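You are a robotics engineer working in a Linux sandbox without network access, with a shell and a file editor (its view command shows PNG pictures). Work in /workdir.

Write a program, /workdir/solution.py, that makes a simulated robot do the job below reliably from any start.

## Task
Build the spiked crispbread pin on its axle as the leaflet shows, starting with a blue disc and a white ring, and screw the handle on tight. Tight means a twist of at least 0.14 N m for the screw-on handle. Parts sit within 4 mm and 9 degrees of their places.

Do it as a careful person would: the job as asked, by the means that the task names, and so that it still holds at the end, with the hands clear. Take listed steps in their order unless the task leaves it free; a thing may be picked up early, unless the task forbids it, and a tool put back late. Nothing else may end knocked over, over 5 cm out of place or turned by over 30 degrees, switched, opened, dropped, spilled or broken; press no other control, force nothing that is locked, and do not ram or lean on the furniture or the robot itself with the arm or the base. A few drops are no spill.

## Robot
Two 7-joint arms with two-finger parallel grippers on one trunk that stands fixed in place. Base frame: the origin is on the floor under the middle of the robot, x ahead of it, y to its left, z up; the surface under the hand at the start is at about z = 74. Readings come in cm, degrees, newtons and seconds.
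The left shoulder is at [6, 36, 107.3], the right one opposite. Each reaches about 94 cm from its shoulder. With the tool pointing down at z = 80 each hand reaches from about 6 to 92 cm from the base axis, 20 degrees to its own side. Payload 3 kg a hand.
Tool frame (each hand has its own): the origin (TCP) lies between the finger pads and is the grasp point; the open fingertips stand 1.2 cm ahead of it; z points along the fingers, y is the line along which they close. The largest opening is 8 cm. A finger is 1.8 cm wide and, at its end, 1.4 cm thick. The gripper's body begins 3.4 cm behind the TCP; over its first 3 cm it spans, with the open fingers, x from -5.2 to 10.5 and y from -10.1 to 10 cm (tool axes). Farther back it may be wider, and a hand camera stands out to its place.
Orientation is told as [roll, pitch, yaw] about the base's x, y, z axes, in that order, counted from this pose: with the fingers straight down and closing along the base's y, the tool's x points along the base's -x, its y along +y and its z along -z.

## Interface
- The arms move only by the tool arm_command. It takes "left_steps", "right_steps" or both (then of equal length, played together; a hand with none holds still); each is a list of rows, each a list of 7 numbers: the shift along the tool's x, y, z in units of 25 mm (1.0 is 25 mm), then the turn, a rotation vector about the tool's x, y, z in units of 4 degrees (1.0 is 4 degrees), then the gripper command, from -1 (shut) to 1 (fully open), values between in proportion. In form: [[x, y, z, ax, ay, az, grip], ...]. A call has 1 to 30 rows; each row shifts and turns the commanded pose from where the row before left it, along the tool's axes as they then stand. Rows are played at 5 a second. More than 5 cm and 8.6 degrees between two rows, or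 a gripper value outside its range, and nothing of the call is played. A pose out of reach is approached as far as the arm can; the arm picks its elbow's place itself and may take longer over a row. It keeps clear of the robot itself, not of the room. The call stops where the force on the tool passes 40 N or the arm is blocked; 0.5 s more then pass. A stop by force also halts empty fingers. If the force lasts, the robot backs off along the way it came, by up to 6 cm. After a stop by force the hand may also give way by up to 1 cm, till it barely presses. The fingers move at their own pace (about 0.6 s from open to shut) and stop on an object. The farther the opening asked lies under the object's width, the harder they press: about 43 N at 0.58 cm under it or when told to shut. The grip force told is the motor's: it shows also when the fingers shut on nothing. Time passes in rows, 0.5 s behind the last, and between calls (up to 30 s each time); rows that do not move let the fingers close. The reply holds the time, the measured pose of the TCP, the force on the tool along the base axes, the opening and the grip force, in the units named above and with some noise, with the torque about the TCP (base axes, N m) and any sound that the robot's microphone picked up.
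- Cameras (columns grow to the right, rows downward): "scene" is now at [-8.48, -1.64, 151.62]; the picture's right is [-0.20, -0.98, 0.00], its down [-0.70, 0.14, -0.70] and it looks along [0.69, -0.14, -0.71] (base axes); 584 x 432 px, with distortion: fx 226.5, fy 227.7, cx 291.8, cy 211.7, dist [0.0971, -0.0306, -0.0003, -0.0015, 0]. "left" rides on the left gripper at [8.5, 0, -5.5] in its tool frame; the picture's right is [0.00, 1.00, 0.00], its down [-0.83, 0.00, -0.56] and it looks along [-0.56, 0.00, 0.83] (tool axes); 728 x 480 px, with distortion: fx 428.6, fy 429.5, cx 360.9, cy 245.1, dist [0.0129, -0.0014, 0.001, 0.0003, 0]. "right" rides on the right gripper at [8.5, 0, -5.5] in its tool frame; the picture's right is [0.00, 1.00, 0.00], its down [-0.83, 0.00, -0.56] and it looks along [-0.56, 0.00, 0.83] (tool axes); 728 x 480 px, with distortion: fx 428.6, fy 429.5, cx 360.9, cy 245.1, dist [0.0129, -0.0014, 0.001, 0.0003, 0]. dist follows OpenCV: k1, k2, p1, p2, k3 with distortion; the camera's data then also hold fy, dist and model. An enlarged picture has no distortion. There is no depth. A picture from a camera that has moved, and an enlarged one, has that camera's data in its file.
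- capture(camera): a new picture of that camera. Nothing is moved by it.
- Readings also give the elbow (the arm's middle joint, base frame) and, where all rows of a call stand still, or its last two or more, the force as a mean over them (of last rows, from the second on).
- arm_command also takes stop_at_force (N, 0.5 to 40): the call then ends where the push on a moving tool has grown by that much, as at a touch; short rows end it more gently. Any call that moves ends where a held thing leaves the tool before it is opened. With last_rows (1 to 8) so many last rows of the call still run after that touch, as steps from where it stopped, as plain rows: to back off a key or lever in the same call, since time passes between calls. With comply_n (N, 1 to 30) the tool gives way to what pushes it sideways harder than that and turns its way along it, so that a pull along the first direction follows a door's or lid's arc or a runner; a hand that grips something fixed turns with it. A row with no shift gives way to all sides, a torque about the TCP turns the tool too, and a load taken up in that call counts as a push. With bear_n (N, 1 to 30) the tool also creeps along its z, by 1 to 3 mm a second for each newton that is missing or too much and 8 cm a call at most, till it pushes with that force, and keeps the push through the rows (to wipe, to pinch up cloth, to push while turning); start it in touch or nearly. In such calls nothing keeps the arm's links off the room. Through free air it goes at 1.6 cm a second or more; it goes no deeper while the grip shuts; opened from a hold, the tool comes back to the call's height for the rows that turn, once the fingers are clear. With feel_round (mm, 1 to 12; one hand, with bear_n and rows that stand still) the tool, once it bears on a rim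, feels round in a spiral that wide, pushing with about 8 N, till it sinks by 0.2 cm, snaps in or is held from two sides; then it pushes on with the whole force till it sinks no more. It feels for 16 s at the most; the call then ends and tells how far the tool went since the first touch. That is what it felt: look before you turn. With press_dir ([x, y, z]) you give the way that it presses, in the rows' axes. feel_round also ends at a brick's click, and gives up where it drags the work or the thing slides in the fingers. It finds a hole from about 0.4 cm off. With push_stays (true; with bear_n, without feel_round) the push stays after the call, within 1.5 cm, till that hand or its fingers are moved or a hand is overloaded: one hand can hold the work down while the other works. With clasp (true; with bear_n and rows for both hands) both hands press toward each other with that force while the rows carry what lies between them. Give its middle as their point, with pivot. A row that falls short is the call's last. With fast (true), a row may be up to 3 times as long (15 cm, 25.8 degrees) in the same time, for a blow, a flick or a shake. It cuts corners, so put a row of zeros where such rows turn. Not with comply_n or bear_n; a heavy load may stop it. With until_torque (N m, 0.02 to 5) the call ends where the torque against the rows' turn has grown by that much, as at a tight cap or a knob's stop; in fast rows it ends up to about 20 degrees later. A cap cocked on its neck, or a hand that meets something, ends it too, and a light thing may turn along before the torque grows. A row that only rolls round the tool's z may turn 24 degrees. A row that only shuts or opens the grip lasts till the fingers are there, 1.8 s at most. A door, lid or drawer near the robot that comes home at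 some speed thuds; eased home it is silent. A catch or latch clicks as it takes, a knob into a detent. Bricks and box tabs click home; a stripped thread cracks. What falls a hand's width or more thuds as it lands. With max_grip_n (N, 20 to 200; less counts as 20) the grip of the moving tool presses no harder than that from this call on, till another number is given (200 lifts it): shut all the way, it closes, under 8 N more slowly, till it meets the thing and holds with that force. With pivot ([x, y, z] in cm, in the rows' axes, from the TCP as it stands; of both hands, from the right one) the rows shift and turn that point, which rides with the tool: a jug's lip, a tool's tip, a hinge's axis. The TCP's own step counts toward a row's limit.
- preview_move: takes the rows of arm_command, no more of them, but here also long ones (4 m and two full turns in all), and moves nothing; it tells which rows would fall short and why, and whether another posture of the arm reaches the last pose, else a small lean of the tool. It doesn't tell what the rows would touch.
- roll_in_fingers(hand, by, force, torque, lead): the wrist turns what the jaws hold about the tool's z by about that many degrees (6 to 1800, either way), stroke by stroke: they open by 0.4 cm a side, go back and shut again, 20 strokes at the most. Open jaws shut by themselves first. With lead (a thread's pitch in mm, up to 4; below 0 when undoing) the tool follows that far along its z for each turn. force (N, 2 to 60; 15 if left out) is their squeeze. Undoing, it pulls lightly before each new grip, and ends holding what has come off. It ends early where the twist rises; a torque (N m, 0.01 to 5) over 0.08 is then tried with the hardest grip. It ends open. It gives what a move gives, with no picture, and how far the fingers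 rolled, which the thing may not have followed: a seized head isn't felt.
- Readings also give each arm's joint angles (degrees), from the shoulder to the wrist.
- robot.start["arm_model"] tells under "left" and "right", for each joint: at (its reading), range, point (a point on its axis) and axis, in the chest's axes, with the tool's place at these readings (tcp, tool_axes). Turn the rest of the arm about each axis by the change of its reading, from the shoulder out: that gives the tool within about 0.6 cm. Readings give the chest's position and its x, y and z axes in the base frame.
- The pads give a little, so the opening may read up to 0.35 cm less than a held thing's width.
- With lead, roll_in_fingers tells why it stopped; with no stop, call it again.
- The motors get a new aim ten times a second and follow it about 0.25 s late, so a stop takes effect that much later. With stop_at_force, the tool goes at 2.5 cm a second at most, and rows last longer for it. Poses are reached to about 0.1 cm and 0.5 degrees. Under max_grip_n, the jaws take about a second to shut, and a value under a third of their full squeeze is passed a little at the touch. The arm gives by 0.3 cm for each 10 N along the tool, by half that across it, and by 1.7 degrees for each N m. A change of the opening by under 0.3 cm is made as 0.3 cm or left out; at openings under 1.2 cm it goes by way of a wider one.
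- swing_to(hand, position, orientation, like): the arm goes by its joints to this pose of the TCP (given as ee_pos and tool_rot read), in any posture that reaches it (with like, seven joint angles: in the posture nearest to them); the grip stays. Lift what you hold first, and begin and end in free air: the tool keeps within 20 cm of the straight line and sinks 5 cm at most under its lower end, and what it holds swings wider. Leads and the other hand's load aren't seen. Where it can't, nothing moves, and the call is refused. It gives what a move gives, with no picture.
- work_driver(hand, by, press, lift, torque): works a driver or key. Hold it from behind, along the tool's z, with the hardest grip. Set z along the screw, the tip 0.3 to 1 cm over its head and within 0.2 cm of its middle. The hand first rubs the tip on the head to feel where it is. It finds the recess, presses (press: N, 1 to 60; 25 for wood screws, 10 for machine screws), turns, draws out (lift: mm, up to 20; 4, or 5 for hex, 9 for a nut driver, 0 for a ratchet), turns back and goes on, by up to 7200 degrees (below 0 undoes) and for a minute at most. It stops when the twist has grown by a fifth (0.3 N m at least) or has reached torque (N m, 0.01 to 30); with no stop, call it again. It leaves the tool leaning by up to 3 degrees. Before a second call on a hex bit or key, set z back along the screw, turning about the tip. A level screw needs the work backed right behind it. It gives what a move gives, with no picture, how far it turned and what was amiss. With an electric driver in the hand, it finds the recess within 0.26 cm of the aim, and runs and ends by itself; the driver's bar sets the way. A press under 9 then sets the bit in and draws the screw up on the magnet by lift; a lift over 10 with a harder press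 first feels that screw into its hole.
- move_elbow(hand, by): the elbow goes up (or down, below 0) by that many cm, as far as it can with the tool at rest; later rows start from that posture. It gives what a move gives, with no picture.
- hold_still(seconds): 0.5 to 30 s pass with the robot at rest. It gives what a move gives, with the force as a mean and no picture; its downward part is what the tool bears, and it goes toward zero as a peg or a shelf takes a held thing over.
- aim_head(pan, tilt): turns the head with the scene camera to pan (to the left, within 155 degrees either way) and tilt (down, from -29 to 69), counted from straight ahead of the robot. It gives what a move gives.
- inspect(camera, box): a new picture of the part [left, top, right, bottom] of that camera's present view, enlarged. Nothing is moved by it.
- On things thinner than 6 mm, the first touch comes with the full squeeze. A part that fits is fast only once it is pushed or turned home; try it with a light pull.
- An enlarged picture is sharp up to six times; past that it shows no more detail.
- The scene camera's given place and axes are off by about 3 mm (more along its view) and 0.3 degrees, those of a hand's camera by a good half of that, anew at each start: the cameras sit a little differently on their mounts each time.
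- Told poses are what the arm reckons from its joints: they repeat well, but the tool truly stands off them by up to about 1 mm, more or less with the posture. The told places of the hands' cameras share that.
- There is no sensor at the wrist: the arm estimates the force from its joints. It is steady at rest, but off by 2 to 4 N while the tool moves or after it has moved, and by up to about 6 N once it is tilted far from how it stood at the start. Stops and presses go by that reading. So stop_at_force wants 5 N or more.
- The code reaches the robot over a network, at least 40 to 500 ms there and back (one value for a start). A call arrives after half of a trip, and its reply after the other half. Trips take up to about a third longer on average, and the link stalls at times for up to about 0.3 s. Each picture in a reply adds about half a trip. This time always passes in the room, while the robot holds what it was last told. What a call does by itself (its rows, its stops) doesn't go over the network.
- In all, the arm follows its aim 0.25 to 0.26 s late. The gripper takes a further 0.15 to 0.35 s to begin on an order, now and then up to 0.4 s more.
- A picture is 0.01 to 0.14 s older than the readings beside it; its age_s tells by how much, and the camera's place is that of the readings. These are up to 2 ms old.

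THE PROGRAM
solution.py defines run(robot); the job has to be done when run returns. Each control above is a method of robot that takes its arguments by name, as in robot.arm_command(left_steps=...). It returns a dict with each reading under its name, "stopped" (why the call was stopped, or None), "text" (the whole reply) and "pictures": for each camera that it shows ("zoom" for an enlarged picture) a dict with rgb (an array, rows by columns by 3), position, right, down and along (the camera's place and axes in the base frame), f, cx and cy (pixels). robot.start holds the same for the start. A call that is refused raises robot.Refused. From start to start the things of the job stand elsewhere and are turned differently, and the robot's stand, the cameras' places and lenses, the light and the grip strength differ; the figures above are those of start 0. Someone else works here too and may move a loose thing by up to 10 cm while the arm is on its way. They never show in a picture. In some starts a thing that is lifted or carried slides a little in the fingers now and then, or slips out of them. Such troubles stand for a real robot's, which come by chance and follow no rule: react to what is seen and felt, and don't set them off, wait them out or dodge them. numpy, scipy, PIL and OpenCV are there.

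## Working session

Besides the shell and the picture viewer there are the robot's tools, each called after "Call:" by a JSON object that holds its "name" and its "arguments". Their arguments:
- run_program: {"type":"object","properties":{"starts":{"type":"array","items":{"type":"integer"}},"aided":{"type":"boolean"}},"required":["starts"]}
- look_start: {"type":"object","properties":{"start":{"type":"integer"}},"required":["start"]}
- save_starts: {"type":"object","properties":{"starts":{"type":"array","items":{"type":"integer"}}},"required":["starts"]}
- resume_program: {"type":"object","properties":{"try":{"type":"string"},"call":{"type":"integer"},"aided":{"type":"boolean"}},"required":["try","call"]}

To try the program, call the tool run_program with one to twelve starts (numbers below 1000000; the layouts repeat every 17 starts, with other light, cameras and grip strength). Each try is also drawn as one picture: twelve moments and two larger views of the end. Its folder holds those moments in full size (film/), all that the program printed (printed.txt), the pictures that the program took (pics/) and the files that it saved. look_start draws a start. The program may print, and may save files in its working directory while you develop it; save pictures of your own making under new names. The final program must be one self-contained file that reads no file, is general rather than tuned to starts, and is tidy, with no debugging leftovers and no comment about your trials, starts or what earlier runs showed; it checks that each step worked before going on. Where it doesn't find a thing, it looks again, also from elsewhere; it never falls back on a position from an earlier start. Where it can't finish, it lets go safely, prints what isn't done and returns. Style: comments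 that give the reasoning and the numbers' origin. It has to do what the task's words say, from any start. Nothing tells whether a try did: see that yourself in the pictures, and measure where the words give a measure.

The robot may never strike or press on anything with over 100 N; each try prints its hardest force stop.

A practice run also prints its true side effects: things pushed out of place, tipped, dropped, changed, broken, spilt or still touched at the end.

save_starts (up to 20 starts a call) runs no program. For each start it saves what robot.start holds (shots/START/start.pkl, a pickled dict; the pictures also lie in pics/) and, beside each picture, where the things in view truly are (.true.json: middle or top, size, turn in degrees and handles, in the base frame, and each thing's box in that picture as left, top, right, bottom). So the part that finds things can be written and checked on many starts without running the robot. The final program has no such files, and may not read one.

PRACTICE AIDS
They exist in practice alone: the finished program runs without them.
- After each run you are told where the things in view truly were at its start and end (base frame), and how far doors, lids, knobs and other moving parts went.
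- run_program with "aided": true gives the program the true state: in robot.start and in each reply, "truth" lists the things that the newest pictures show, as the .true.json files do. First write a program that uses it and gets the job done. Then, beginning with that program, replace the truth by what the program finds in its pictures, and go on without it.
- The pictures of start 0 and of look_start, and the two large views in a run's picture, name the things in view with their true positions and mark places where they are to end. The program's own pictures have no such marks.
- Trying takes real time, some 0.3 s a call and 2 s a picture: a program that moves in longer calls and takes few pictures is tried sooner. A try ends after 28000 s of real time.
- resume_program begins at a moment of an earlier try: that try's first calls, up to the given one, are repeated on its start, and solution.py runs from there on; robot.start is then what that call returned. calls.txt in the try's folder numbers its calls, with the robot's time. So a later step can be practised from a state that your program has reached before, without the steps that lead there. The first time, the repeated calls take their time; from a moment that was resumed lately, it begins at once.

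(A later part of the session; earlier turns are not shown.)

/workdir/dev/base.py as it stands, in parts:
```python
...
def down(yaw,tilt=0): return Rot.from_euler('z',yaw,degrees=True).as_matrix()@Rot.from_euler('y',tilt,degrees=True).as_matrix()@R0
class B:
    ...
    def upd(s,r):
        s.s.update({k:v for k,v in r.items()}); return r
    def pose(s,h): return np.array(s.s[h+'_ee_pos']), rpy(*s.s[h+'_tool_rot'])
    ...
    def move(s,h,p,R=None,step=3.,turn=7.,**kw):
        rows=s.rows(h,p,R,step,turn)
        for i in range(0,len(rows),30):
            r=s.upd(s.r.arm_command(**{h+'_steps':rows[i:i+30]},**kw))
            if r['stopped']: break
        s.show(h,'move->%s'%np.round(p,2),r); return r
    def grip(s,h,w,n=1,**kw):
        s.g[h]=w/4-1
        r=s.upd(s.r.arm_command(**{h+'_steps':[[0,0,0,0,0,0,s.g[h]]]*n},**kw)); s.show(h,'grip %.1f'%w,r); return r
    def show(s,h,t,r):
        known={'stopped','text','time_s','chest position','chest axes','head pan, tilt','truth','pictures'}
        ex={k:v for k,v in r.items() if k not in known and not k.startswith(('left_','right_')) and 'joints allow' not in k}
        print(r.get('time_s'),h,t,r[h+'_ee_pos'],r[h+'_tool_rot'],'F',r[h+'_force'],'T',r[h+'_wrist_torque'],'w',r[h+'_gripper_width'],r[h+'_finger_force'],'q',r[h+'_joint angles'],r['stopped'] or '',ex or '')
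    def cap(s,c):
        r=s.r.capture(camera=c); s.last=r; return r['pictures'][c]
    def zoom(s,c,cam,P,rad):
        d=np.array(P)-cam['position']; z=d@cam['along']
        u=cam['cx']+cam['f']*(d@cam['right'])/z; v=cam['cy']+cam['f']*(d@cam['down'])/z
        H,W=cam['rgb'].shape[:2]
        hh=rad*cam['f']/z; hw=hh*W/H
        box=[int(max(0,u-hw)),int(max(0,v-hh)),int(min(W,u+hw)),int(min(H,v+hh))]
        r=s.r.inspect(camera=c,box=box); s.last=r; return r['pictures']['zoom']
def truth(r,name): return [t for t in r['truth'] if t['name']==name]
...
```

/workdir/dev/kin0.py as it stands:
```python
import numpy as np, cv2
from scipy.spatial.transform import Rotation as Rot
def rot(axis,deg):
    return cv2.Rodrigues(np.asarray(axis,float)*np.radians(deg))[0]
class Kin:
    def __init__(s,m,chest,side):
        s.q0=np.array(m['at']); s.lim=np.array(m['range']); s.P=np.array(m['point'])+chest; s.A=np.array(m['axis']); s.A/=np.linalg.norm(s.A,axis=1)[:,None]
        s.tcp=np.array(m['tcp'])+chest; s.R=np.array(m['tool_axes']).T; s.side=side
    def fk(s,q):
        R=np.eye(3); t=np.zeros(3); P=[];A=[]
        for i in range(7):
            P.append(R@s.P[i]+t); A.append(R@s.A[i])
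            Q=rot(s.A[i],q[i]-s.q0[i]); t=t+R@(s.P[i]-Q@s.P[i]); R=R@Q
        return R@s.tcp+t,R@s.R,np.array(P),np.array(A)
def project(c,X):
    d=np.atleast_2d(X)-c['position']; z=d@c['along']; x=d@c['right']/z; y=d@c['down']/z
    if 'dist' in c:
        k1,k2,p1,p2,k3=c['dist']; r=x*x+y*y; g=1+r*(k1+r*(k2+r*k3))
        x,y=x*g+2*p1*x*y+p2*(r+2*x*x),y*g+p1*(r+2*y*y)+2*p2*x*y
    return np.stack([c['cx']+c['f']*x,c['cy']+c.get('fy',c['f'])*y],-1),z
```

View /tmp/a.png

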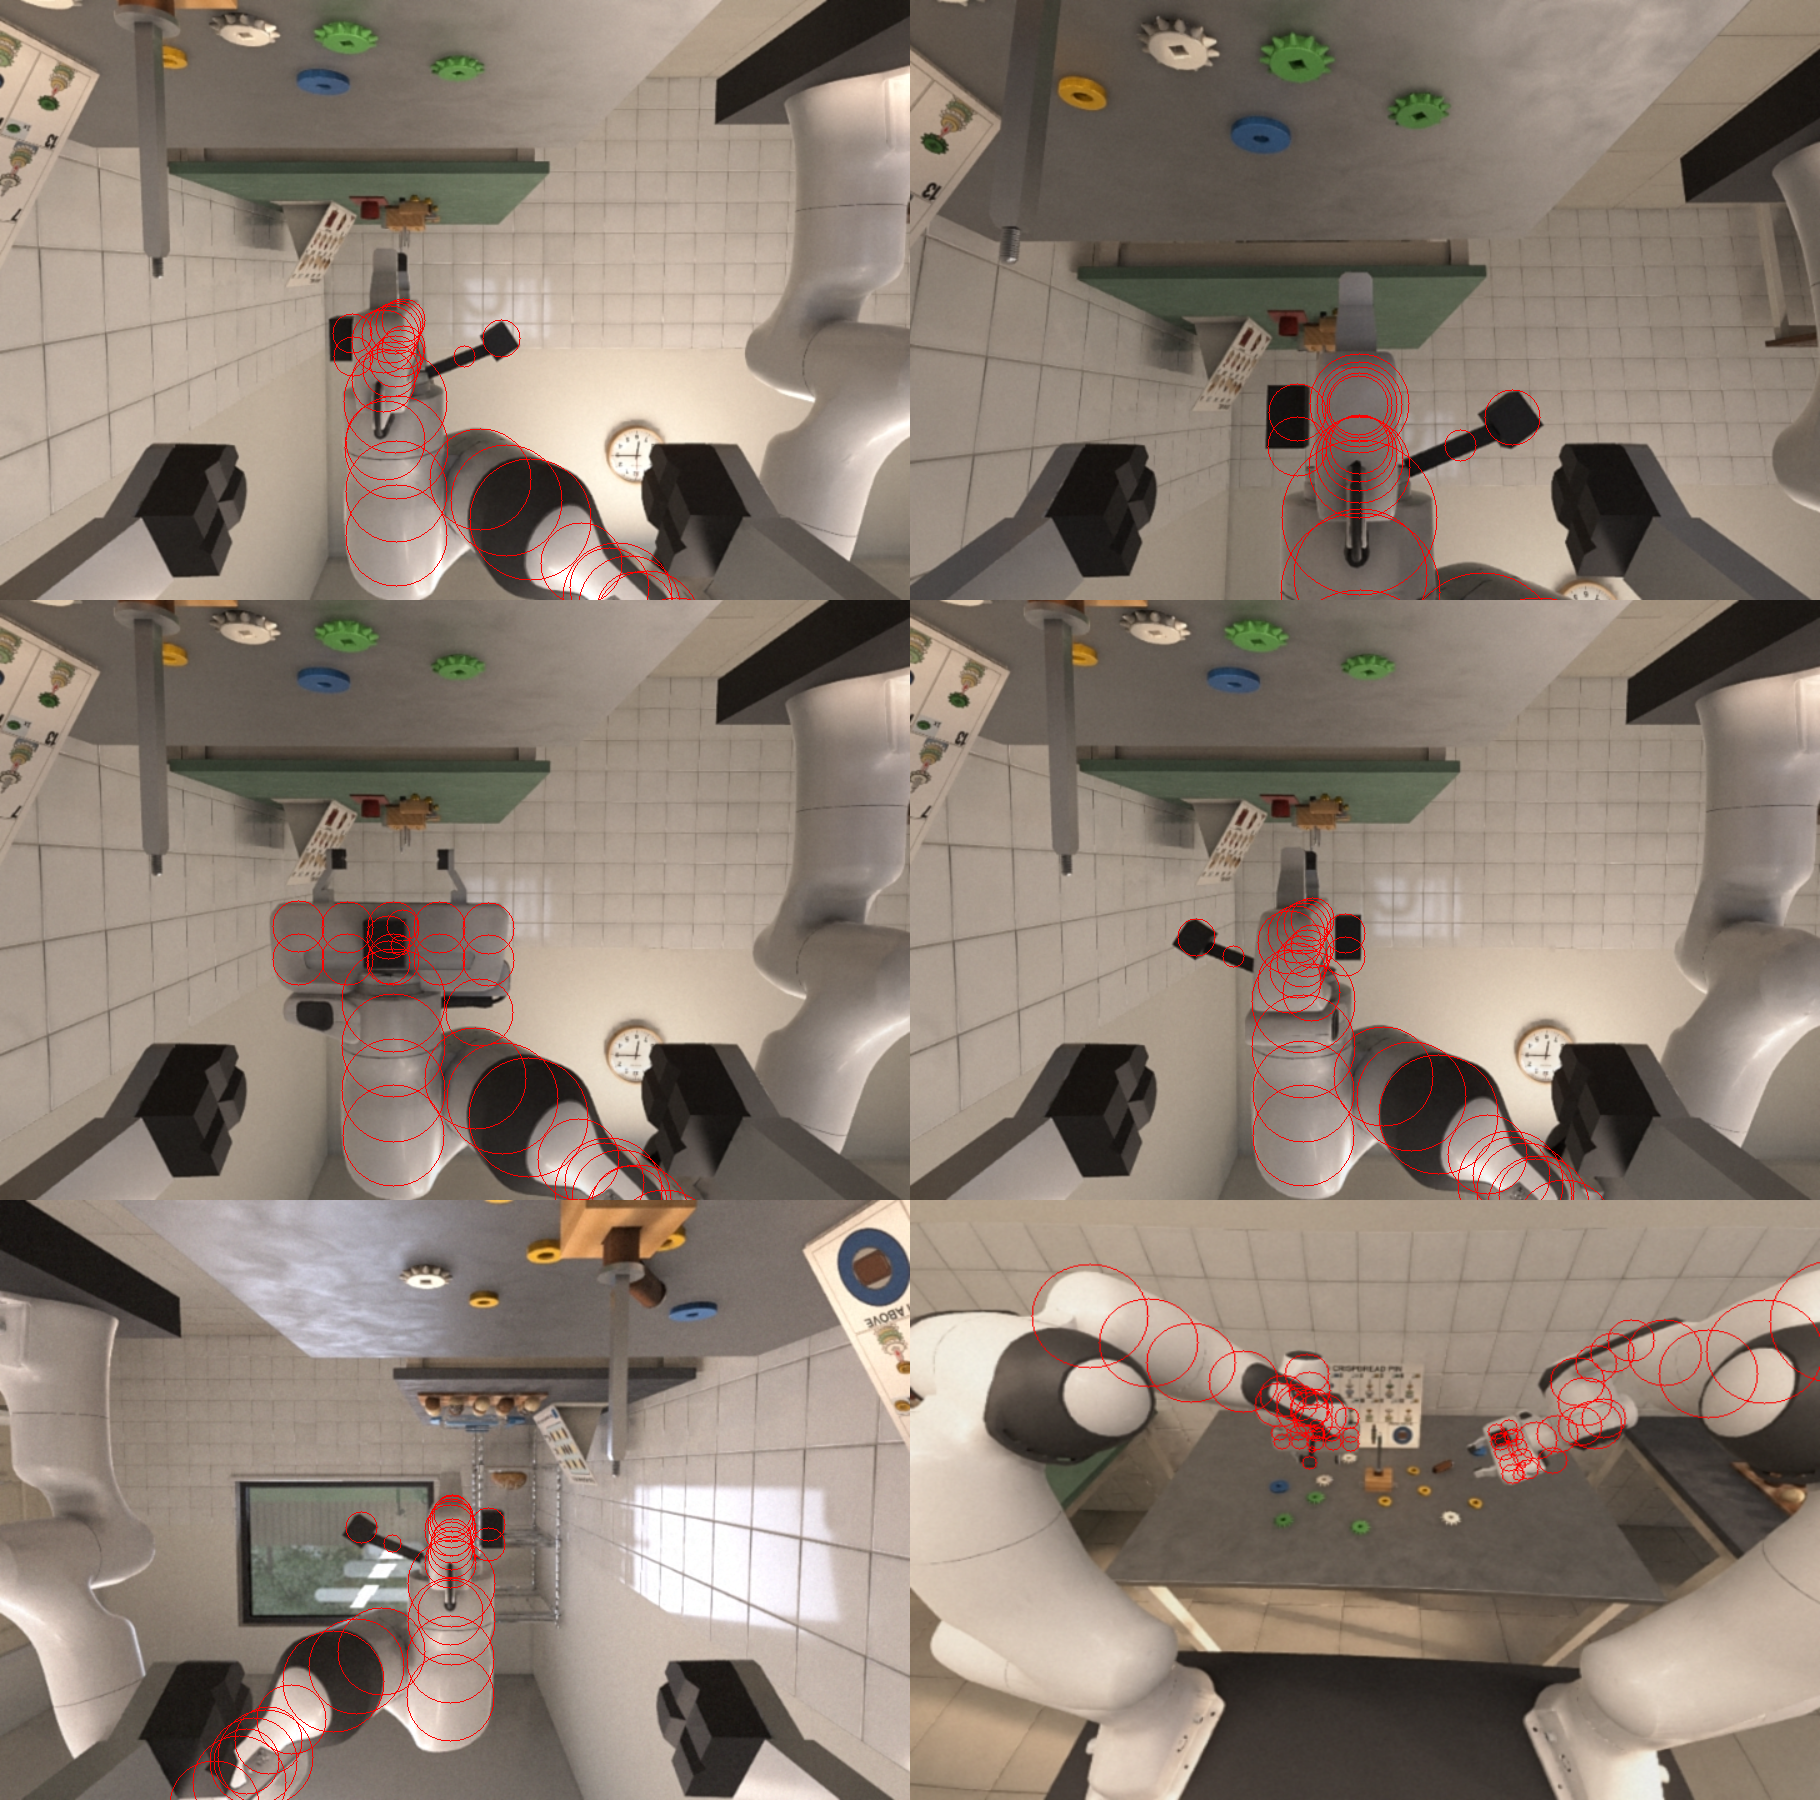

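```bash
cd /workdir; cat > dev/util.py <<'EOF'
import json,cv2,numpy as np
def load(f):
    c=json.load(open(f.replace('.png','.json'))); c={k:(np.array(v) if isinstance(v,list) else v) for k,v in c.items()}
    c['rgb']=cv2.imread(f)[...,::-1].copy(); return c
def rect(c,z,x0,x1,y0,y1,s):
    from kin0 import project
    X,Y=np.meshgrid(np.arange(x0,x1,1/s),np.arange(y0,y1,1/s))
    u,_=project(c,np.stack([X.ravel(),Y.ravel(),np.full(X.size,z)],-1)); u=u.reshape(X.shape+(2,)).astype(np.float32)
    return cv2.remap(c['rgb'],u[...,0],u[...,1],cv2.INTER_LINEAR)
def ray(c,u,v):
    if 'dist' in c:
        K=np.array([[c['f'],0,c['cx']],[0,c['fy'],c['cy']],[0,0,1]]); x,y=cv2.undistortPoints(np.array([[[u,v]]],float),K,c['dist'])[0,0]
    else: x,y=(u-c['cx'])/c['f'],(v-c['cy'])/c['f']
    return c['along']+x*c['right']+y*c['down']
def onz(c,u,v,z):
    d=ray(c,u,v); return c['position']+d*(z-c['position'][2])/d[2]
def onx(c,u,v,x):
    d=ray(c,u,v); return c['position']+d*(x-c['position'][0])/d[0]
def ony(c,u,v,y):
    d=ray(c,u,v); return c['position']+d*(y-c['position'][1])/d[1]
EOF
cat > /tmp/m.py <<'EOF'
import sys; sys.path.insert(0,'dev')
from util import *
np.set_printoptions(precision=2,suppress=True)
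c=load('runs/002_start3/pics/002_zoom.png')
a=onz(c,347,395,74); b=onz(c,482,397,74); print('block front foot',a,b)
t=onx(c,347,336,a[0]); print('front top',t); print('back top',onz(c,350,257,t[2]),onz(c,480,258,t[2]))
print('tabs',onz(c,313,365,74),onz(c,313,337,74.2),onz(c,516,370,74)); print('tip',onx(c,424,58,72),'collar',onx(c,390,263,72),onx(c,445,263,72))
c=load('runs/002_start3/pics/001_zoom.png')
print('leaflet foot',onz(c,56,390,74),onz(c,509,394,74))
for x in (101,102.7,104): print(onx(c,44,42,x),onx(c,526,46,x))
c=load('runs/005_start3/pics/046_right.png'); print(onz(c,321,279,74),onz(c,272,333,74))
c=load('runs/003_start3/pics/027_zoom.png')
print('taper start',onx(c,265,104,71.5),onx(c,413,104,71.5),'taper end',onx(c,289,168,71.65),onx(c,391,168,71.65),'stud',onx(c,295,335,72),onx(c,385,335,72),'tip',onx(c,309,352,72),onx(c,372,352,72))
c=load('runs/003_start3/pics/004_zoom.png')
print('hub',onz(c,205,232,75.05)-onz(c,503,232,75.05),'top face',onz(c,210,232,75.1)-onz(c,498,232,75.1),'hole ch',onz(c,304,232,75.1)-onz(c,404,232,75.1),'hole',onz(c,315,232,74.95)-onz(c,393,232,74.95),'tips',onz(c,154,224,74.55)-onz(c,554,241,74.55),'base',onz(c,336,84,74.55)-onz(c,384,84,74.55),'tipw',onz(c,352,37,74.55)-onz(c,370,37,74.55))
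c=load('runs/003_start3/pics/008_zoom.png')
print('spacer',onz(c,885-728,232,74.85)-onz(c,1250-728,232,74.85),onz(c,892-728,232,74.9)-onz(c,1243-728,232,74.9),onz(c,975-728,232,74.9)-onz(c,1160-728,232,74.9),onz(c,992-728,232,74.75)-onz(c,1143-728,232,74.75))
c=load('runs/003_start3/pics/036_zoom.png')
print('disc',onz(c,158,247,74.85)-onz(c,574,247,74.85),onz(c,301,247,74.9)-onz(c,431,247,74.9),onz(c,312,247,74.75)-onz(c,420,247,74.75))
c=load('runs/005_start3/pics/033_zoom.png'); k=728/600
print('handle',np.linalg.norm(onz(c,245*k,72*k,76.4)-onz(c,340*k,72*k,76.4)),np.linalg.norm(onz(c,228*k,325*k,75.6)-onz(c,359*k,325*k,75.6)))
c=load('runs/005_start3/pics/038_zoom.png')
print('hole',np.linalg.norm(onz(c,271*k,52*k,75.6)-onz(c,312*k,52*k,75.6)),np.linalg.norm(onz(c,277*k,56*k,75.6)-onz(c,307*k,56*k,75.6)))
EOF
python3 /tmp/m.py; python3 -c "
import cv2,numpy as np
a=cv2.imread('runs/004_start3/pics/049_zoom.png'); b=cv2.imread('runs/004_start3/pics/020_zoom.png'); c=cv2.imread('runs/004_start3/pics/051_zoom.png'); d=cv2.imread('runs/002_start3/pics/003_zoom.png')
g=lambda i:(255*(cv2.resize(i,(728,480))/255)**.6).astype(np.uint8)
cv2.imwrite('/tmp/a.png',np.vstack([np.hstack([g(a),g(b)]),np.hstack([g(c),g(d)])]))"
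```

```text
block front foot [68.65  4.02 74.  ] [68.86 -4.03 74.  ]
front top [68.65  4.02 78.84]
back top [75.6   4.17 78.84] [75.88 -3.68 78.84]
tabs [71.11  6.2  74.  ] [73.36  6.34 74.2 ] [71.27 -6.09 74.  ]
tip [72.    0.15 95.85] collar [72.    1.69 81.59] [72.   -1.49 81.73]
leaflet foot [92.77 28.13 74.  ] [ 94.18 -13.9   74.  ]
[101.    26.77 103.17] [101.   -12.45 103.67]
[102.7   27.18 102.42] [102.7  -12.65 102.93]
[104.    27.49 101.84] [104.   -12.81 102.36]
[ 94.34 -14.21  74.  ] [113.01 -13.75  74.  ]
taper start [71.5  -0.71 94.21] [71.5   0.27 94.22] taper end [71.65 -0.55 94.62] [71.65  0.12 94.62] stud [72.   -0.51 95.67] [72.    0.08 95.67] tip [72.   -0.42 95.79] [72.   -0.01 95.79]
hub [ 0.01 -4.1   0.  ] top face [ 0.01 -3.95  0.  ] hole ch [ 0.   -1.37  0.  ] hole [ 0.   -1.08  0.  ] tips [-0.23 -5.7   0.  ] base [ 0.   -0.68  0.  ] tipw [ 0.   -0.26  0.  ]
spacer [ 0.   -3.52  0.  ] [ 0.   -3.38  0.  ] [ 0.   -1.78  0.  ] [ 0.   -1.47  0.  ]
disc [ 0.01 -5.77  0.  ] [ 0.  -1.8  0. ] [ 0.   -1.51  0.  ]
handle 1.9269605550341247 3.163136059514132
hole 0.8337944192268312 0.6117942464950944
```

View /tmp/a.png

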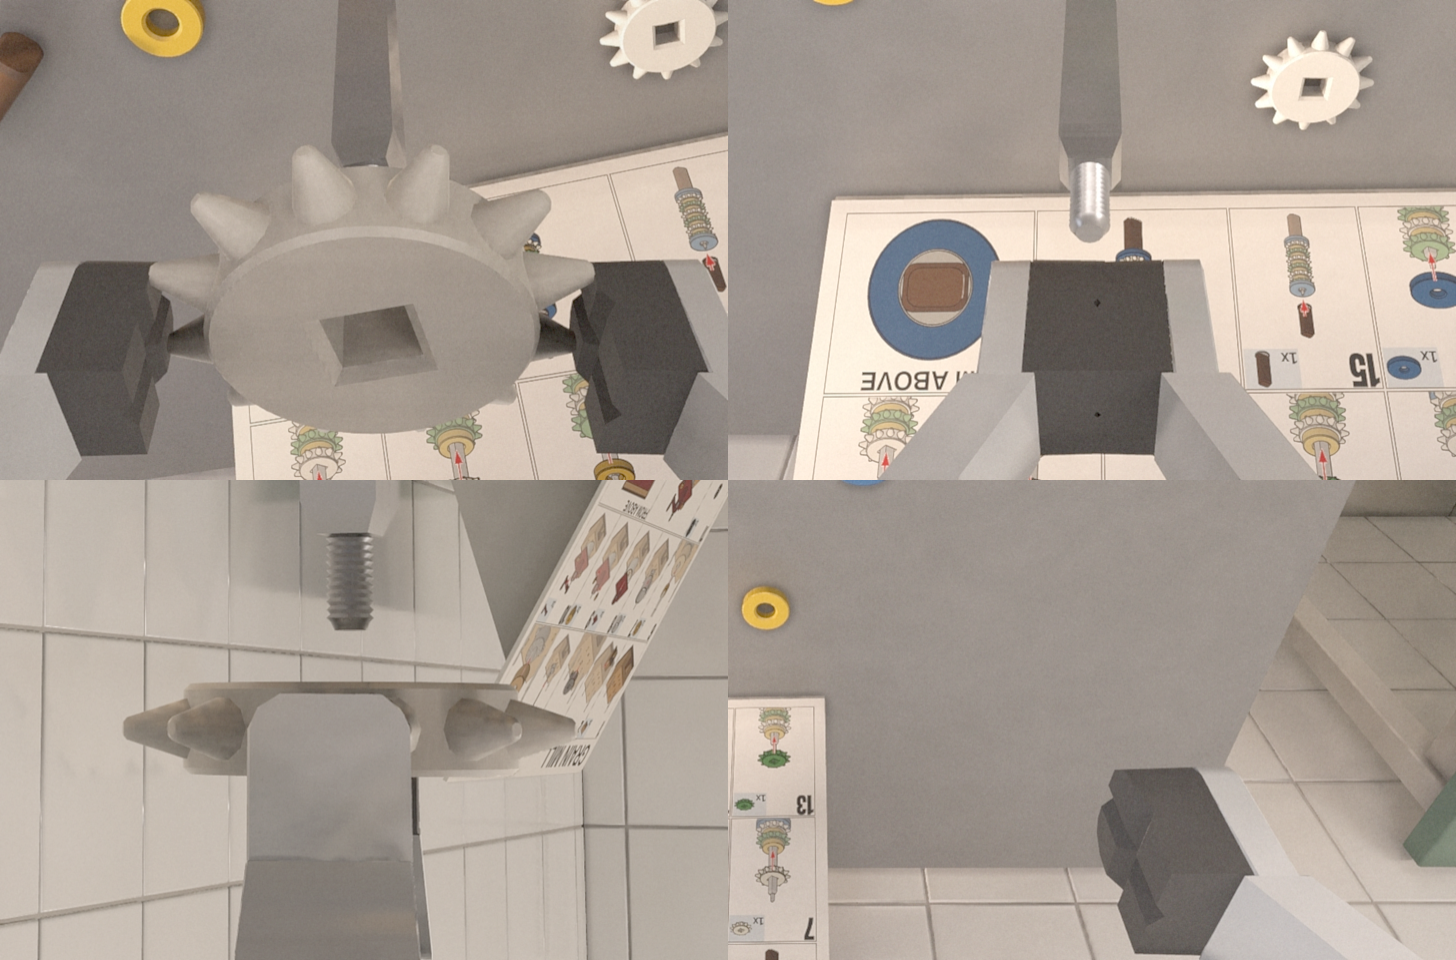

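```bash
cd /workdir
cat > dev/kin.py <<'EOF'
import numpy as np, cv2
from scipy.spatial.transform import Rotation
UP=np.array([0,0,1.]); DOWN=np.diag([-1.,1,-1])
def turn(axis,deg):
    v=np.radians(deg)[...,None]*axis if np.ndim(deg) else np.radians(deg)*np.asarray(axis,float)
    return Rotation.from_rotvec(v).as_matrix()
def tool(yaw,tilt=0.): return turn(UP,yaw)@turn(np.array([0,1.,0]),tilt)@DOWN
def mv(R,v): return (R@v[...,None])[...,0]
class Arm:
    def __init__(s,hand,start):
        m=start['arm_model'][hand]; chest=np.array(start['chest position'])
        s.hand=hand; s.side=1 if hand=='left' else -1
        s.q0=np.array(m['at']); s.lim=np.array(m['range']); s.P=np.array(m['point'])+chest; s.A=np.array(m['axis']); s.A/=np.linalg.norm(s.A,axis=1)[:,None]
        s.tcp=np.array(m['tcp'])+chest; s.R=np.array(m['tool_axes']).T
    def fk(s,q):
        R=np.tile(np.eye(3),(len(q),1,1)); t=np.zeros((len(q),3)); P=[];A=[]
        for i in range(7):
            P.append(R@s.P[i]+t); A.append(R@s.A[i])
            R=R@turn(s.A[i],q[:,i]-s.q0[i]); t=P[-1]-R@s.P[i]
        return R@s.tcp+t,R@s.R,np.stack(P,1),np.stack(A,1)
    def ik(s,p,R,q,free,it):
        q=q.copy()
        for _ in range(it):
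            p0,R0,P,A=s.fk(q)
            e=np.hstack([(p-p0)/100,Rotation.from_matrix(R@R0.transpose(0,2,1)).as_rotvec()*.3])
            J=np.concatenate([np.cross(A,p0[:,None]-P)/100,A*.3],2).transpose(0,2,1)*free
            d=mv(J.transpose(0,2,1),np.linalg.solve(J@J.transpose(0,2,1)+1e-5*np.eye(6),e[...,None])[...,0])
            d=np.degrees(d); q+=d/np.maximum(1,abs(d).max(1,keepdims=True)/25)
            q[:,3]=np.maximum(q[:,3],30)
        return q,np.linalg.norm(e,axis=1)<1e-3
    def posture(s,p,R,swivel):
        n=len(p); q=np.tile([0,35.,0,85,0,60,0],(n,1)); d=p-s.P[0]
        q[:,0]=-s.side*np.degrees(np.arctan2(d[:,1],d[:,0]))-swivel*.7; q[:,2]=swivel
        yaw=np.degrees(np.arctan2(-R[:,0,1],R[:,1,1]))
        q[:,6]=(q[:,0]+swivel*.7+s.side*yaw+225)%360-225
        q,ok=s.ik(p,R,q,np.array([1,1,0,1,1,1,1]),14)
        q[:,6]=(q[:,6]+225)%360-225
        return q,ok&s.inside(q)
    def inside(s,q): return ((q>s.lim[:,0]+6)&(q<s.lim[:,1]-6)).all(1)&(q[:,3]>36)
    def spheres(s,q,w):
        p,R,P,A=s.fk(q); W=P[:,5]; inner=-s.side*A[:,5]
        fore=A[:,4]*np.sign((A[:,4]*(P[:,3]-W)).sum(1))[:,None]
        C=[W+inner*a+fore*t for a,t,r in WR]; rad=[r for a,t,r in WR]
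        H=np.array(HAND+[(x,sg*(w/2+y),z,r) for sg in(-1,1) for x,y,z,r in FING])
        return np.concatenate([np.stack(C,1),p[:,None]+np.einsum('nij,kj->nki',R,H[:,:3])],1),np.r_[rad,H[:,3]]
WR=[(-1,0,5),(2.5,0,5.3),(5.5,0,5.3),(8.3,0,5.2),(9,6,4.2),(9,10,3.7),(8,14,3.7),(5,18,5),(0,22,6),(0,28,6)]
HAND=[(0,0,-t,4.7) for t in(12,15,18,21,24)]+[(0,y,z,r) for y in np.linspace(-8.3,8.3,9) for z,r in((-5.6,2.4),(-8.6,2.8))]+[(-3.8,0,-5.9,2.1),(-3.8,0,-7.6,2.1),(9.2,0,-6.4,1.8),(6.5,0,-7.8,1.2),(0,7.2,-12.5,3.2),(0,-7.2,-12.5,3.2)]
FING=[(x,.7,z,.75) for x in(-.3,.3) for z in(.45,-.4)]+[(0,1.6,-1.8,1.1),(0,2,-3,1.1)]
EOF
cat > dev/feas.py <<'EOF'
import sys,json,pickle,time; sys.path.insert(0,'dev')
from kin import *
def things(i):
    T={}
    for c in ['scene','left','right']:
        for t in json.load(open(f'shots/{i}/pics/000_{c}.true.json'))['things']: T[(t['name'],tuple(t['centre']))]=t
    return list(T.values())
def box(C,c,h):
    d=abs(C-c)-h; return np.linalg.norm(np.maximum(d,0),axis=-1)+np.minimum(d.max(-1),0)
def cyl(C,c,r,top):
    d=np.stack([np.linalg.norm(C[...,:2]-c[:2],axis=-1)-r,C[...,2]-top],-1); return np.linalg.norm(np.maximum(d,0),axis=-1)+np.minimum(d.max(-1),0)
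def clear(C,r,ax,stack):
    d=[cyl(C,ax,.7,96),cyl(C,ax,1.6,81.8),box(C,np.r_[ax[:2],74],[3.5,4,5]),box(C,np.r_[ax[:2],74],[1.2,6.2,.6])]
    if stack>81.8: d.append(cyl(C,ax,2.9,stack))
    d.append(((ax[0]+21+(C[...,2]-74)*.32)-C[...,0])*.95+np.maximum(C[...,2]-103,0))
    return (np.min(d,0)-r).min(-1)
for i in range(17):
    st=pickle.load(open(f'shots/{i}/start.pkl','rb')); T=things(i); ax=np.array([t for t in T if t['name']=='pin axle'][0]['centre'])
    arms=[Arm(h,st) for h in('left','right')]
    print('start',i,ax,[round(np.hypot(*(ax-a.P[0])[:2]),1) for a in arms])
    for t in T:
        if t['name']=='pin axle': continue
        c=np.array(t['centre']); res=[]
        hd='handle' in t['name']
        yaws=np.array([t['yaw'],t['yaw']+180]) if hd else np.arange(0,360,30.)+(t['yaw']+15 if 'white' in t['name'] else t['yaw'])
        Y,Ti,S=[a.ravel() for a in np.meshgrid(yaws,[0,-15,12,22,32,42],[0,25,50,-25])]
        R=tool(Y,Ti); p=np.tile(c,(len(Y),1)); p[:,2]=75.4+.2*(Ti!=0)
        for a in arms:
            q,ok=a.posture(p,R,S); C,r=a.spheres(q,(2 if hd else t['size'][0])+1.4)
            ok&=(C[:,:-12,2]-r[:-12]).min(1)>74.5
            res.append((np.where(ok,clear(C,r,ax,0),-9),np.where(ok,clear(C,r,ax,94),-9)))
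        v=max(r[1][(Ti==0)&(S==0)].max() for r in res)
        if v<1.2:
            out=f"   {t['name'][:8]:8s} rel {np.round(c-ax,1)[:2]} d={[round(float(np.hypot(*(c-a.P[0])[:2])),1) for a in arms]} vert/full {v:.1f}"
            for nm,m in(('vert bare',Ti==0),('any',Ti<99)):
                k=int(np.argmax([r[0][m].max() for r in res])); j=np.argmax(np.where(m,res[k][0],-99)); out+=f" | {nm} {res[k][0][j]:.1f} {'LR'[k]} y{Y[j]%360:.0f} t{Ti[j]} s{S[j]}"
            print(out)
EOF
time python3 dev/feas.py
```

```text
start 0 [ 72.  -10.   85.4] [np.float64(80.5), np.float64(70.9)]
   green sp rel [16.7  2.9] d=[93.3, 87.6] vert/full -9.0 | vert bare -9.0 L y15 t0 s0 | any -3.7 R y195 t42 s-25
   ring spa rel [11.5 -9.4] d=[95.3, 79.3] vert/full -3.1 | vert bare -0.4 R y199 t0 s50 | any 3.0 R y169 t12 s50
   ring spa rel [5.6 7.4] d=[81.3, 79.0] vert/full -2.8 | vert bare -1.1 R y120 t0 s-25 | any 0.9 L y90 t42 s50
start 1 [ 62.  -10.   85.4] [np.float64(72.5), np.float64(61.7)]
   end disc rel [13.8  3.3] d=[81.8, 75.7] vert/full -2.2 | vert bare -0.3 R y43 t0 s-25 | any 2.7 L y163 t22 s50
start 2 [57.  -5.  85.4] [np.float64(65.4), np.float64(59.7)]
   ring spa rel [11.8  0.6] d=[74.7, 70.3] vert/full -3.9 | vert bare -2.8 L y311 t0 s50 | any 3.1 R y341 t22 s25
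   green sp rel [  6.4 -10.8] d=[77.3, 60.8] vert/full -0.1 | vert bare 3.5 R y154 t0 s50 | any 4.8 R y304 t32 s-25
   ring spa rel [ 14.4 -13.6] d=[85.2, 67.7] vert/full 1.0 | vert bare 3.0 R y18 t0 s25 | any 4.7 R y348 t-15 s25
   screw-on rel [15.4 -5.9] d=[81.3, 71.0] vert/full -2.6 | vert bare 1.7 R y355 t0 s50 | any 1.7 R y355 t0 s50
start 3 [72.   0.  85.4] [np.float64(75.2), np.float64(75.2)]
   ring spa rel [  7.3 -11.4] d=[87.3, 77.3] vert/full -0.3 | vert bare 3.8 R y87 t0 s50 | any 4.9 R y117 t-15 s50
   ring spa rel [-8.3 -2.1] d=[69.2, 66.9] vert/full 0.1 | vert bare 0.6 L y25 t0 s-25 | any 3.2 R y175 t42 s0
   white sp rel [13.6 10.4] d=[83.6, 92.1] vert/full -9.0 | vert bare -9.0 L y194 t0 s0 | any 4.3 L y344 t-15 s50
   end disc rel [ 20.2 -34.1] d=[111.1, 86.2] vert/full -9.0 | vert bare -9.0 L y77 t0 s0 | any -0.9 R y167 t42 s-25
start 4 [67.  -5.  85.4] [np.float64(73.5), np.float64(68.4)]
   ring spa rel [10.1 -6.8] d=[85.7, 75.1] vert/full -3.9 | vert bare 0.7 R y192 t0 s50 | any 2.6 R y132 t-15 s50
   white sp rel [ 2.2 -9.2] d=[80.7, 66.9] vert/full 0.9 | vert bare 0.9 R y119 t0 s-25 | any 2.7 R y299 t32 s-25
   ring spa rel [8.4 1.6] d=[79.8, 76.7] vert/full -5.2 | vert bare -4.1 R y214 t0 s50 | any -0.2 L y334 t-15 s-25
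   end disc rel [ 21.4 -33.8] d=[111.3, 82.4] vert/full -9.0 | vert bare -9.0 L y141 t0 s0 | any -1.8 R y171 t42 s25
   screw-on rel [ 13.6 -20.9] d=[96.9, 75.3] vert/full 0.1 | vert bare 0.1 R y57 t0 s25 | any 1.7 R y237 t42 s25
start 5 [ 62.  -10.   85.4] [np.float64(72.5), np.float64(61.7)]
   ring spa rel [  7.7 -10.6] d=[85.2, 65.5] vert/full -1.9 | vert bare 3.6 R y157 t0 s50 | any 5.4 R y337 t22 s50
   ring spa rel [18.  -0.5] d=[87.4, 78.3] vert/full -0.4 | vert bare -0.4 R y20 t0 s0 | any 1.0 R y200 t42 s25
   white sp rel [ 8.1 -0.3] d=[79.1, 69.1] vert/full -3.7 | vert bare -1.9 R y344 t0 s50 | any 1.5 R y344 t32 s50
   screw-on rel [10.5  9. ] d=[76.1, 75.1] vert/full -1.3 | vert bare 3.3 L y224 t0 s50 | any 3.3 L y224 t0 s50
start 6 [72.   5.  85.4] [np.float64(72.9), np.float64(77.7)]
   end disc rel [13.2 41.2] d=[79.8, 114.1] vert/full -9.0 | vert bare -9.0 L y191 t0 s0 | any 5.8 L y191 t42 s50
   white sp rel [ 12.4 -22.1] d=[94.7, 80.6] vert/full -9.0 | vert bare -9.0 L y159 t0 s0 | any 6.7 R y189 t42 s25
   ring spa rel [ 17. -14.] d=[94.4, 87.3] vert/full -9.0 | vert bare -9.0 L y159 t0 s0 | any 2.5 R y189 t42 s-25
   ring spa rel [ 7.  -9.4] d=[83.4, 79.5] vert/full -0.7 | vert bare 2.3 R y346 t0 s25 | any 3.8 R y286 t22 s50
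   green sp rel [13.5 21. ] d=[80.1, 100.8] vert/full -9.0 | vert bare -9.0 L y188 t0 s0 | any 5.8 L y188 t42 s50
start 7 [ 67.  -10.   85.4] [np.float64(76.4), np.float64(66.3)]
   green sp rel [13.7 -4.8] d=[90.3, 77.6] vert/full -3.1 | vert bare -1.6 R y151 t0 s-25 | any 2.1 R y211 t22 s50
   white sp rel [ 20.5 -24.4] d=[107.7, 81.5] vert/full -9.0 | vert bare -9.0 L y211 t0 s0 | any -0.4 R y181 t42 s50
   green sp rel [14.7 18.1] d=[80.7, 87.6] vert/full -9.0 | vert bare -9.0 L y278 t0 s0 | any 4.6 L y188 t42 s25
   screw-on rel [12.5  7.3] d=[83.1, 80.7] vert/full -9.0 | vert bare -9.0 L y114 t0 s0 | any 1.0 L y114 t42 s0
start 8 [62.   0.  85.4] [np.float64(66.6), np.float64(66.6)]
   ring spa rel [19.3 25.3] d=[76.1, 97.1] vert/full -1.6 | vert bare -1.6 L y21 t0 s0 | any 0.3 L y171 t42 s50
   ring spa rel [11.6  1.4] d=[75.9, 77.3] vert/full -3.7 | vert bare -3.3 R y294 t0 s-25 | any 0.9 L y54 t22 s0
   green sp rel [17.1 36.4] d=[73.1, 102.9] vert/full 0.2 | vert bare 0.2 L y357 t0 s0 | any 2.7 L y177 t42 s25
   screw-on rel [17.7 14. ] d=[76.9, 89.1] vert/full -2.8 | vert bare -2.8 L y134 t0 s25 | any -0.7 L y134 t42 s-25
start 9 [ 62.  -10.   85.4] [np.float64(72.4), np.float64(61.7)]
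   ring spa rel [11.9 -4.8] d=[84.8, 71.1] vert/full -4.7 | vert bare -0.9 R y123 t0 s50 | any 2.7 R y3 t22 s-25
   ring spa rel [-6.2 -7.6] d=[73.1, 53.1] vert/full 0.9 | vert bare 1.3 R y6 t0 s0 | any 3.5 L y216 t42 s-25
   white sp rel [ 20. -26.] d=[104.7, 76.0] vert/full -2.3 | vert bare -2.3 R y339 t0 s0 | any -0.5 R y189 t42 s0
start 10 [67.   0.  85.4] [np.float64(70.8), np.float64(70.8)]
   end disc rel [16.5 33.1] d=[77.6, 103.8] vert/full 1.0 | vert bare 1.0 L y18 t0 s25 | any 2.7 L y348 t-15 s-25
   white sp rel [12.3  8. ] d=[78.5, 85.5] vert/full -3.0 | vert bare 0.6 L y57 t0 s50 | any 3.2 L y177 t22 s25
   screw-on rel [13.2 -5.3] d=[84.9, 80.3] vert/full -9.0 | vert bare -9.0 L y168 t0 s0 | any 0.5 R y168 t22 s25
start 11 [72.   0.  85.4] [np.float64(75.2), np.float64(75.2)]
   green sp rel [ 11.  -10.5] d=[90.0, 81.1] vert/full -9.0 | vert bare -9.0 L y128 t0 s0 | any 3.6 R y158 t12 s50
   green sp rel [13.6 25.4] d=[80.3, 100.5] vert/full -9.0 | vert bare -9.0 L y316 t0 s0 | any 5.3 L y346 t-15 s0
   screw-on rel [ 15.2 -29.6] d=[104.4, 81.5] vert/full -9.0 | vert bare -9.0 L y63 t0 s0 | any -0.5 R y243 t42 s0
start 12 [ 57.  -10.   85.4] [np.float64(68.7), np.float64(57.2)]
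   ring spa rel [16.7 -2.9] d=[83.5, 71.5] vert/full -1.4 | vert bare 0.6 R y2 t0 s-25 | any 1.7 R y212 t42 s50
   green sp rel [12.1  5.2] d=[75.2, 70.4] vert/full -2.5 | vert bare 1.7 L y230 t0 s50 | any 2.7 R y20 t22 s-25
   screw-on rel [10.2 -8.4] d=[81.9, 63.7] vert/full -3.1 | vert bare 3.6 R y7 t0 s50 | any 3.7 R y7 t22 s50
start 13 [62.   5.  85.4] [np.float64(64.0), np.float64(69.4)]
   ring spa rel [ 8.2 -7.7] d=[75.0, 72.3] vert/full -1.8 | vert bare 2.6 R y358 t0 s50 | any 3.7 R y328 t32 s-25
   ring spa rel [15.4 -9.4] d=[82.0, 78.1] vert/full -0.9 | vert bare 1.8 R y0 t0 s50 | any 3.7 R y0 t-15 s25
   green sp rel [ 8.5 12.6] d=[67.1, 83.9] vert/full -0.3 | vert bare 4.5 L y230 t0 s50 | any 6.2 L y20 t22 s50
start 14 [62.   0.  85.4] [np.float64(66.6), np.float64(66.6)]
   green sp rel [14.4 13.1] d=[74.0, 85.8] vert/full 0.9 | vert bare 2.9 L y344 t0 s25 | any 4.6 L y14 t-15 s50
   ring spa rel [19.1 -6.6] d=[86.4, 80.7] vert/full -9.0 | vert bare -9.0 L y249 t0 s0 | any 0.5 R y189 t42 s50
   white sp rel [ 9.4 -2.7] d=[76.0, 73.4] vert/full -4.0 | vert bare -0.8 R y126 t0 s50 | any 1.6 R y306 t22 s50
start 15 [ 62.  -10.   85.4] [np.float64(72.5), np.float64(61.7)]
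   ring spa rel [17.3  1.1] d=[85.9, 78.1] vert/full 0.1 | vert bare 0.3 R y338 t0 s0 | any 1.6 L y158 t42 s0
   ring spa rel [ 16.3 -24.8] d=[101.2, 72.3] vert/full 1.0 | vert bare 1.0 R y356 t0 s50 | any 3.5 R y176 t42 s50
   green sp rel [12.7 -5.6] d=[85.9, 71.7] vert/full -4.0 | vert bare -0.3 R y59 t0 s50 | any 2.4 R y329 t12 s-25
   screw-on rel [7.6 5.8] d=[75.2, 71.1] vert/full -2.0 | vert bare -0.4 L y331 t0 s25 | any 0.6 R y331 t32 s25
start 16 [72.   0.  85.4] [np.float64(75.2), np.float64(75.2)]
   ring spa rel [11.7  7.2] d=[82.9, 88.9] vert/full -9.0 | vert bare -9.0 L y249 t0 s0 | any 2.1 L y159 t12 s50
   ring spa rel [13.6 33. ] d=[79.7, 105.3] vert/full -9.0 | vert bare -9.0 L y30 t0 s0 | any 6.2 L y180 t42 s0
   green sp rel [14.7 -1. ] d=[88.8, 88.0] vert/full -9.0 | vert bare -9.0 L y187 t0 s0 | any -0.2 R y217 t42 s25
   green sp rel [14.  20.8] d=[81.4, 98.1] vert/full -9.0 | vert bare -9.0 L y51 t0 s0 | any 5.2 L y171 t42 s25
real	0m12.965s
user	0m13.001s
sys	0m0.076s
```

```bash
cd /workdir; cat > /tmp/m.py <<'EOF'
import sys,json; sys.path.insert(0,'dev')
from util import *
ims=[]
for i in range(17):
    c=load(f'shots/{i}/pics/000_scene.png'); ax=[t for t in json.load(open(f'shots/{i}/pics/000_scene.true.json'))['things'] if t['name']=='pin axle'][0]['centre']
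    r=rect(c,74,ax[0]+5,ax[0]+45,ax[1]-45,ax[1]+45,4)[...,::-1].transpose(1,0,2)[::-1,::-1].copy()
    for x in (15,20,25): cv2.line(r,(0,(45-x)*4),(360,(45-x)*4),(0,0,255) if x==20 else (255,0,0),1)
    for y in range(-40,41,10): cv2.line(r,((45-y)*4,120),((45-y)*4,130),(0,0,255) if y==0 else (255,0,0),1)
    cv2.putText(r,str(i),(3,14),0,.5,(255,0,255),1); ims.append(r)
ims+=[ims[0]*0]*3
cv2.imwrite('/tmp/a.png',np.vstack([np.hstack(ims[r:r+4]) for r in range(0,20,4)]))
EOF
python3 /tmp/m.py
cat > dev/e4.py <<'EOF'
def run(robot):
    b=B(robot); h='right'; arm=Arm(h,robot.start)
    def swing(p,R,sw=0):
        q,ok=arm.posture(np.array([p],float),R[None],np.array([sw],float))
        e=Rot.from_matrix(R@R0.T).as_euler('xyz',degrees=True)
        try: r=b.upd(robot.swing_to(hand=h,position=[float(v) for v in p],orientation=e.tolist(),like=q[0].tolist()))
        except robot.Refused as ex: print('REFUSED',ex); return
        print('like',np.round(q[0],1),ok); b.show(h,'swing',r)
    def where(n,near):
        r=robot.capture(camera='scene'); t=min(truth(r,n),key=lambda t:np.linalg.norm(np.array(t['centre'][:2])-near[:2])); print('   TRUE',t['name'],t['centre'],t['yaw'],t['tilt']); return t
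    b.move('left',[42,45,108],down(0))
    # drag the far disc
    c=np.array(where('end disc',[92.2,-34.1])['centre'])
    R=down(181,42); b.grip(h,0,max_grip_n=20)
    swing([80,-34,100],R)
    tip=c+[-1.2,0,2.0]
    b.move(h,tip+[0,0,3],R); b.cap(h)
    c=np.array(where('end disc',c)['centre']); tip=c+[-1.2,0,2.0]
    b.move(h,tip+[0,0,1.0],R)
    b.move(h,tip+[0,0,-.6],R,step=.2,stop_at_force=6); b.cap(h)
    p,R1=b.pose(h)
    r=b.move(h,p+[-12,0,0],R1,step=.7,bear_n=8,press_dir=(R1.T@[0,0,-1]).tolist()); b.cap(h)
    b.move(h,b.pose(h)[0]+[0,0,5],R); where('end disc',c)
    # slanted grip on a ring
    t=where('white spiked ring',[57.2,-20.7]); c=np.array(t['centre'])
    b.move(h,[75,-34,100],R); b.grip(h,7.2)
    R=down(t['yaw']+15,38); swing([c[0],c[1],100],R)
    b.move(h,[c[0],c[1],79],R); t=where('white spiked ring',c); c=np.array(t['centre'])
    b.move(h,[c[0],c[1],78],R)
    b.move(h,[c[0],c[1],75.2],R,step=.3,stop_at_force=6)
    b.move(h,b.pose(h)[0]+[0,0,.25],R)
    b.grip(h,0,max_grip_n=25); b.cap(h)
    b.move(h,[c[0],c[1],82],R); b.cap(h); where('white spiked ring',c)
    b.move(h,[c[0],c[1]-10,80],R); b.move(h,[c[0],c[1]-10,75.2],R,step=.3,stop_at_force=6); b.grip(h,7.2)
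    b.move(h,[c[0],c[1]-10,100],R); where('white spiked ring',c-[0,10,0])
    # is the axle firm?
    R=down(0); swing([66,0,103],R); b.grip(h,0)
    b.move(h,[69,0,96],R); b.zoom(h,b.cap(h),[72,0,92],3)
    b.move(h,[71.5,0,96],R,step=.2,stop_at_force=8); where('pin axle',[72,0])
    b.move(h,[69,0,96],R); b.zoom(h,b.cap(h),[72,0,92],3); where('pin axle',[72,0])
    b.move(h,[69,0,103],R)
    swing([60,-20,103],down(170),40); swing([72,0,103],down(15),0)
EOF
cat dev/base.py dev/kin.py dev/e4.py > solution.py
```

```text
(no output)
```

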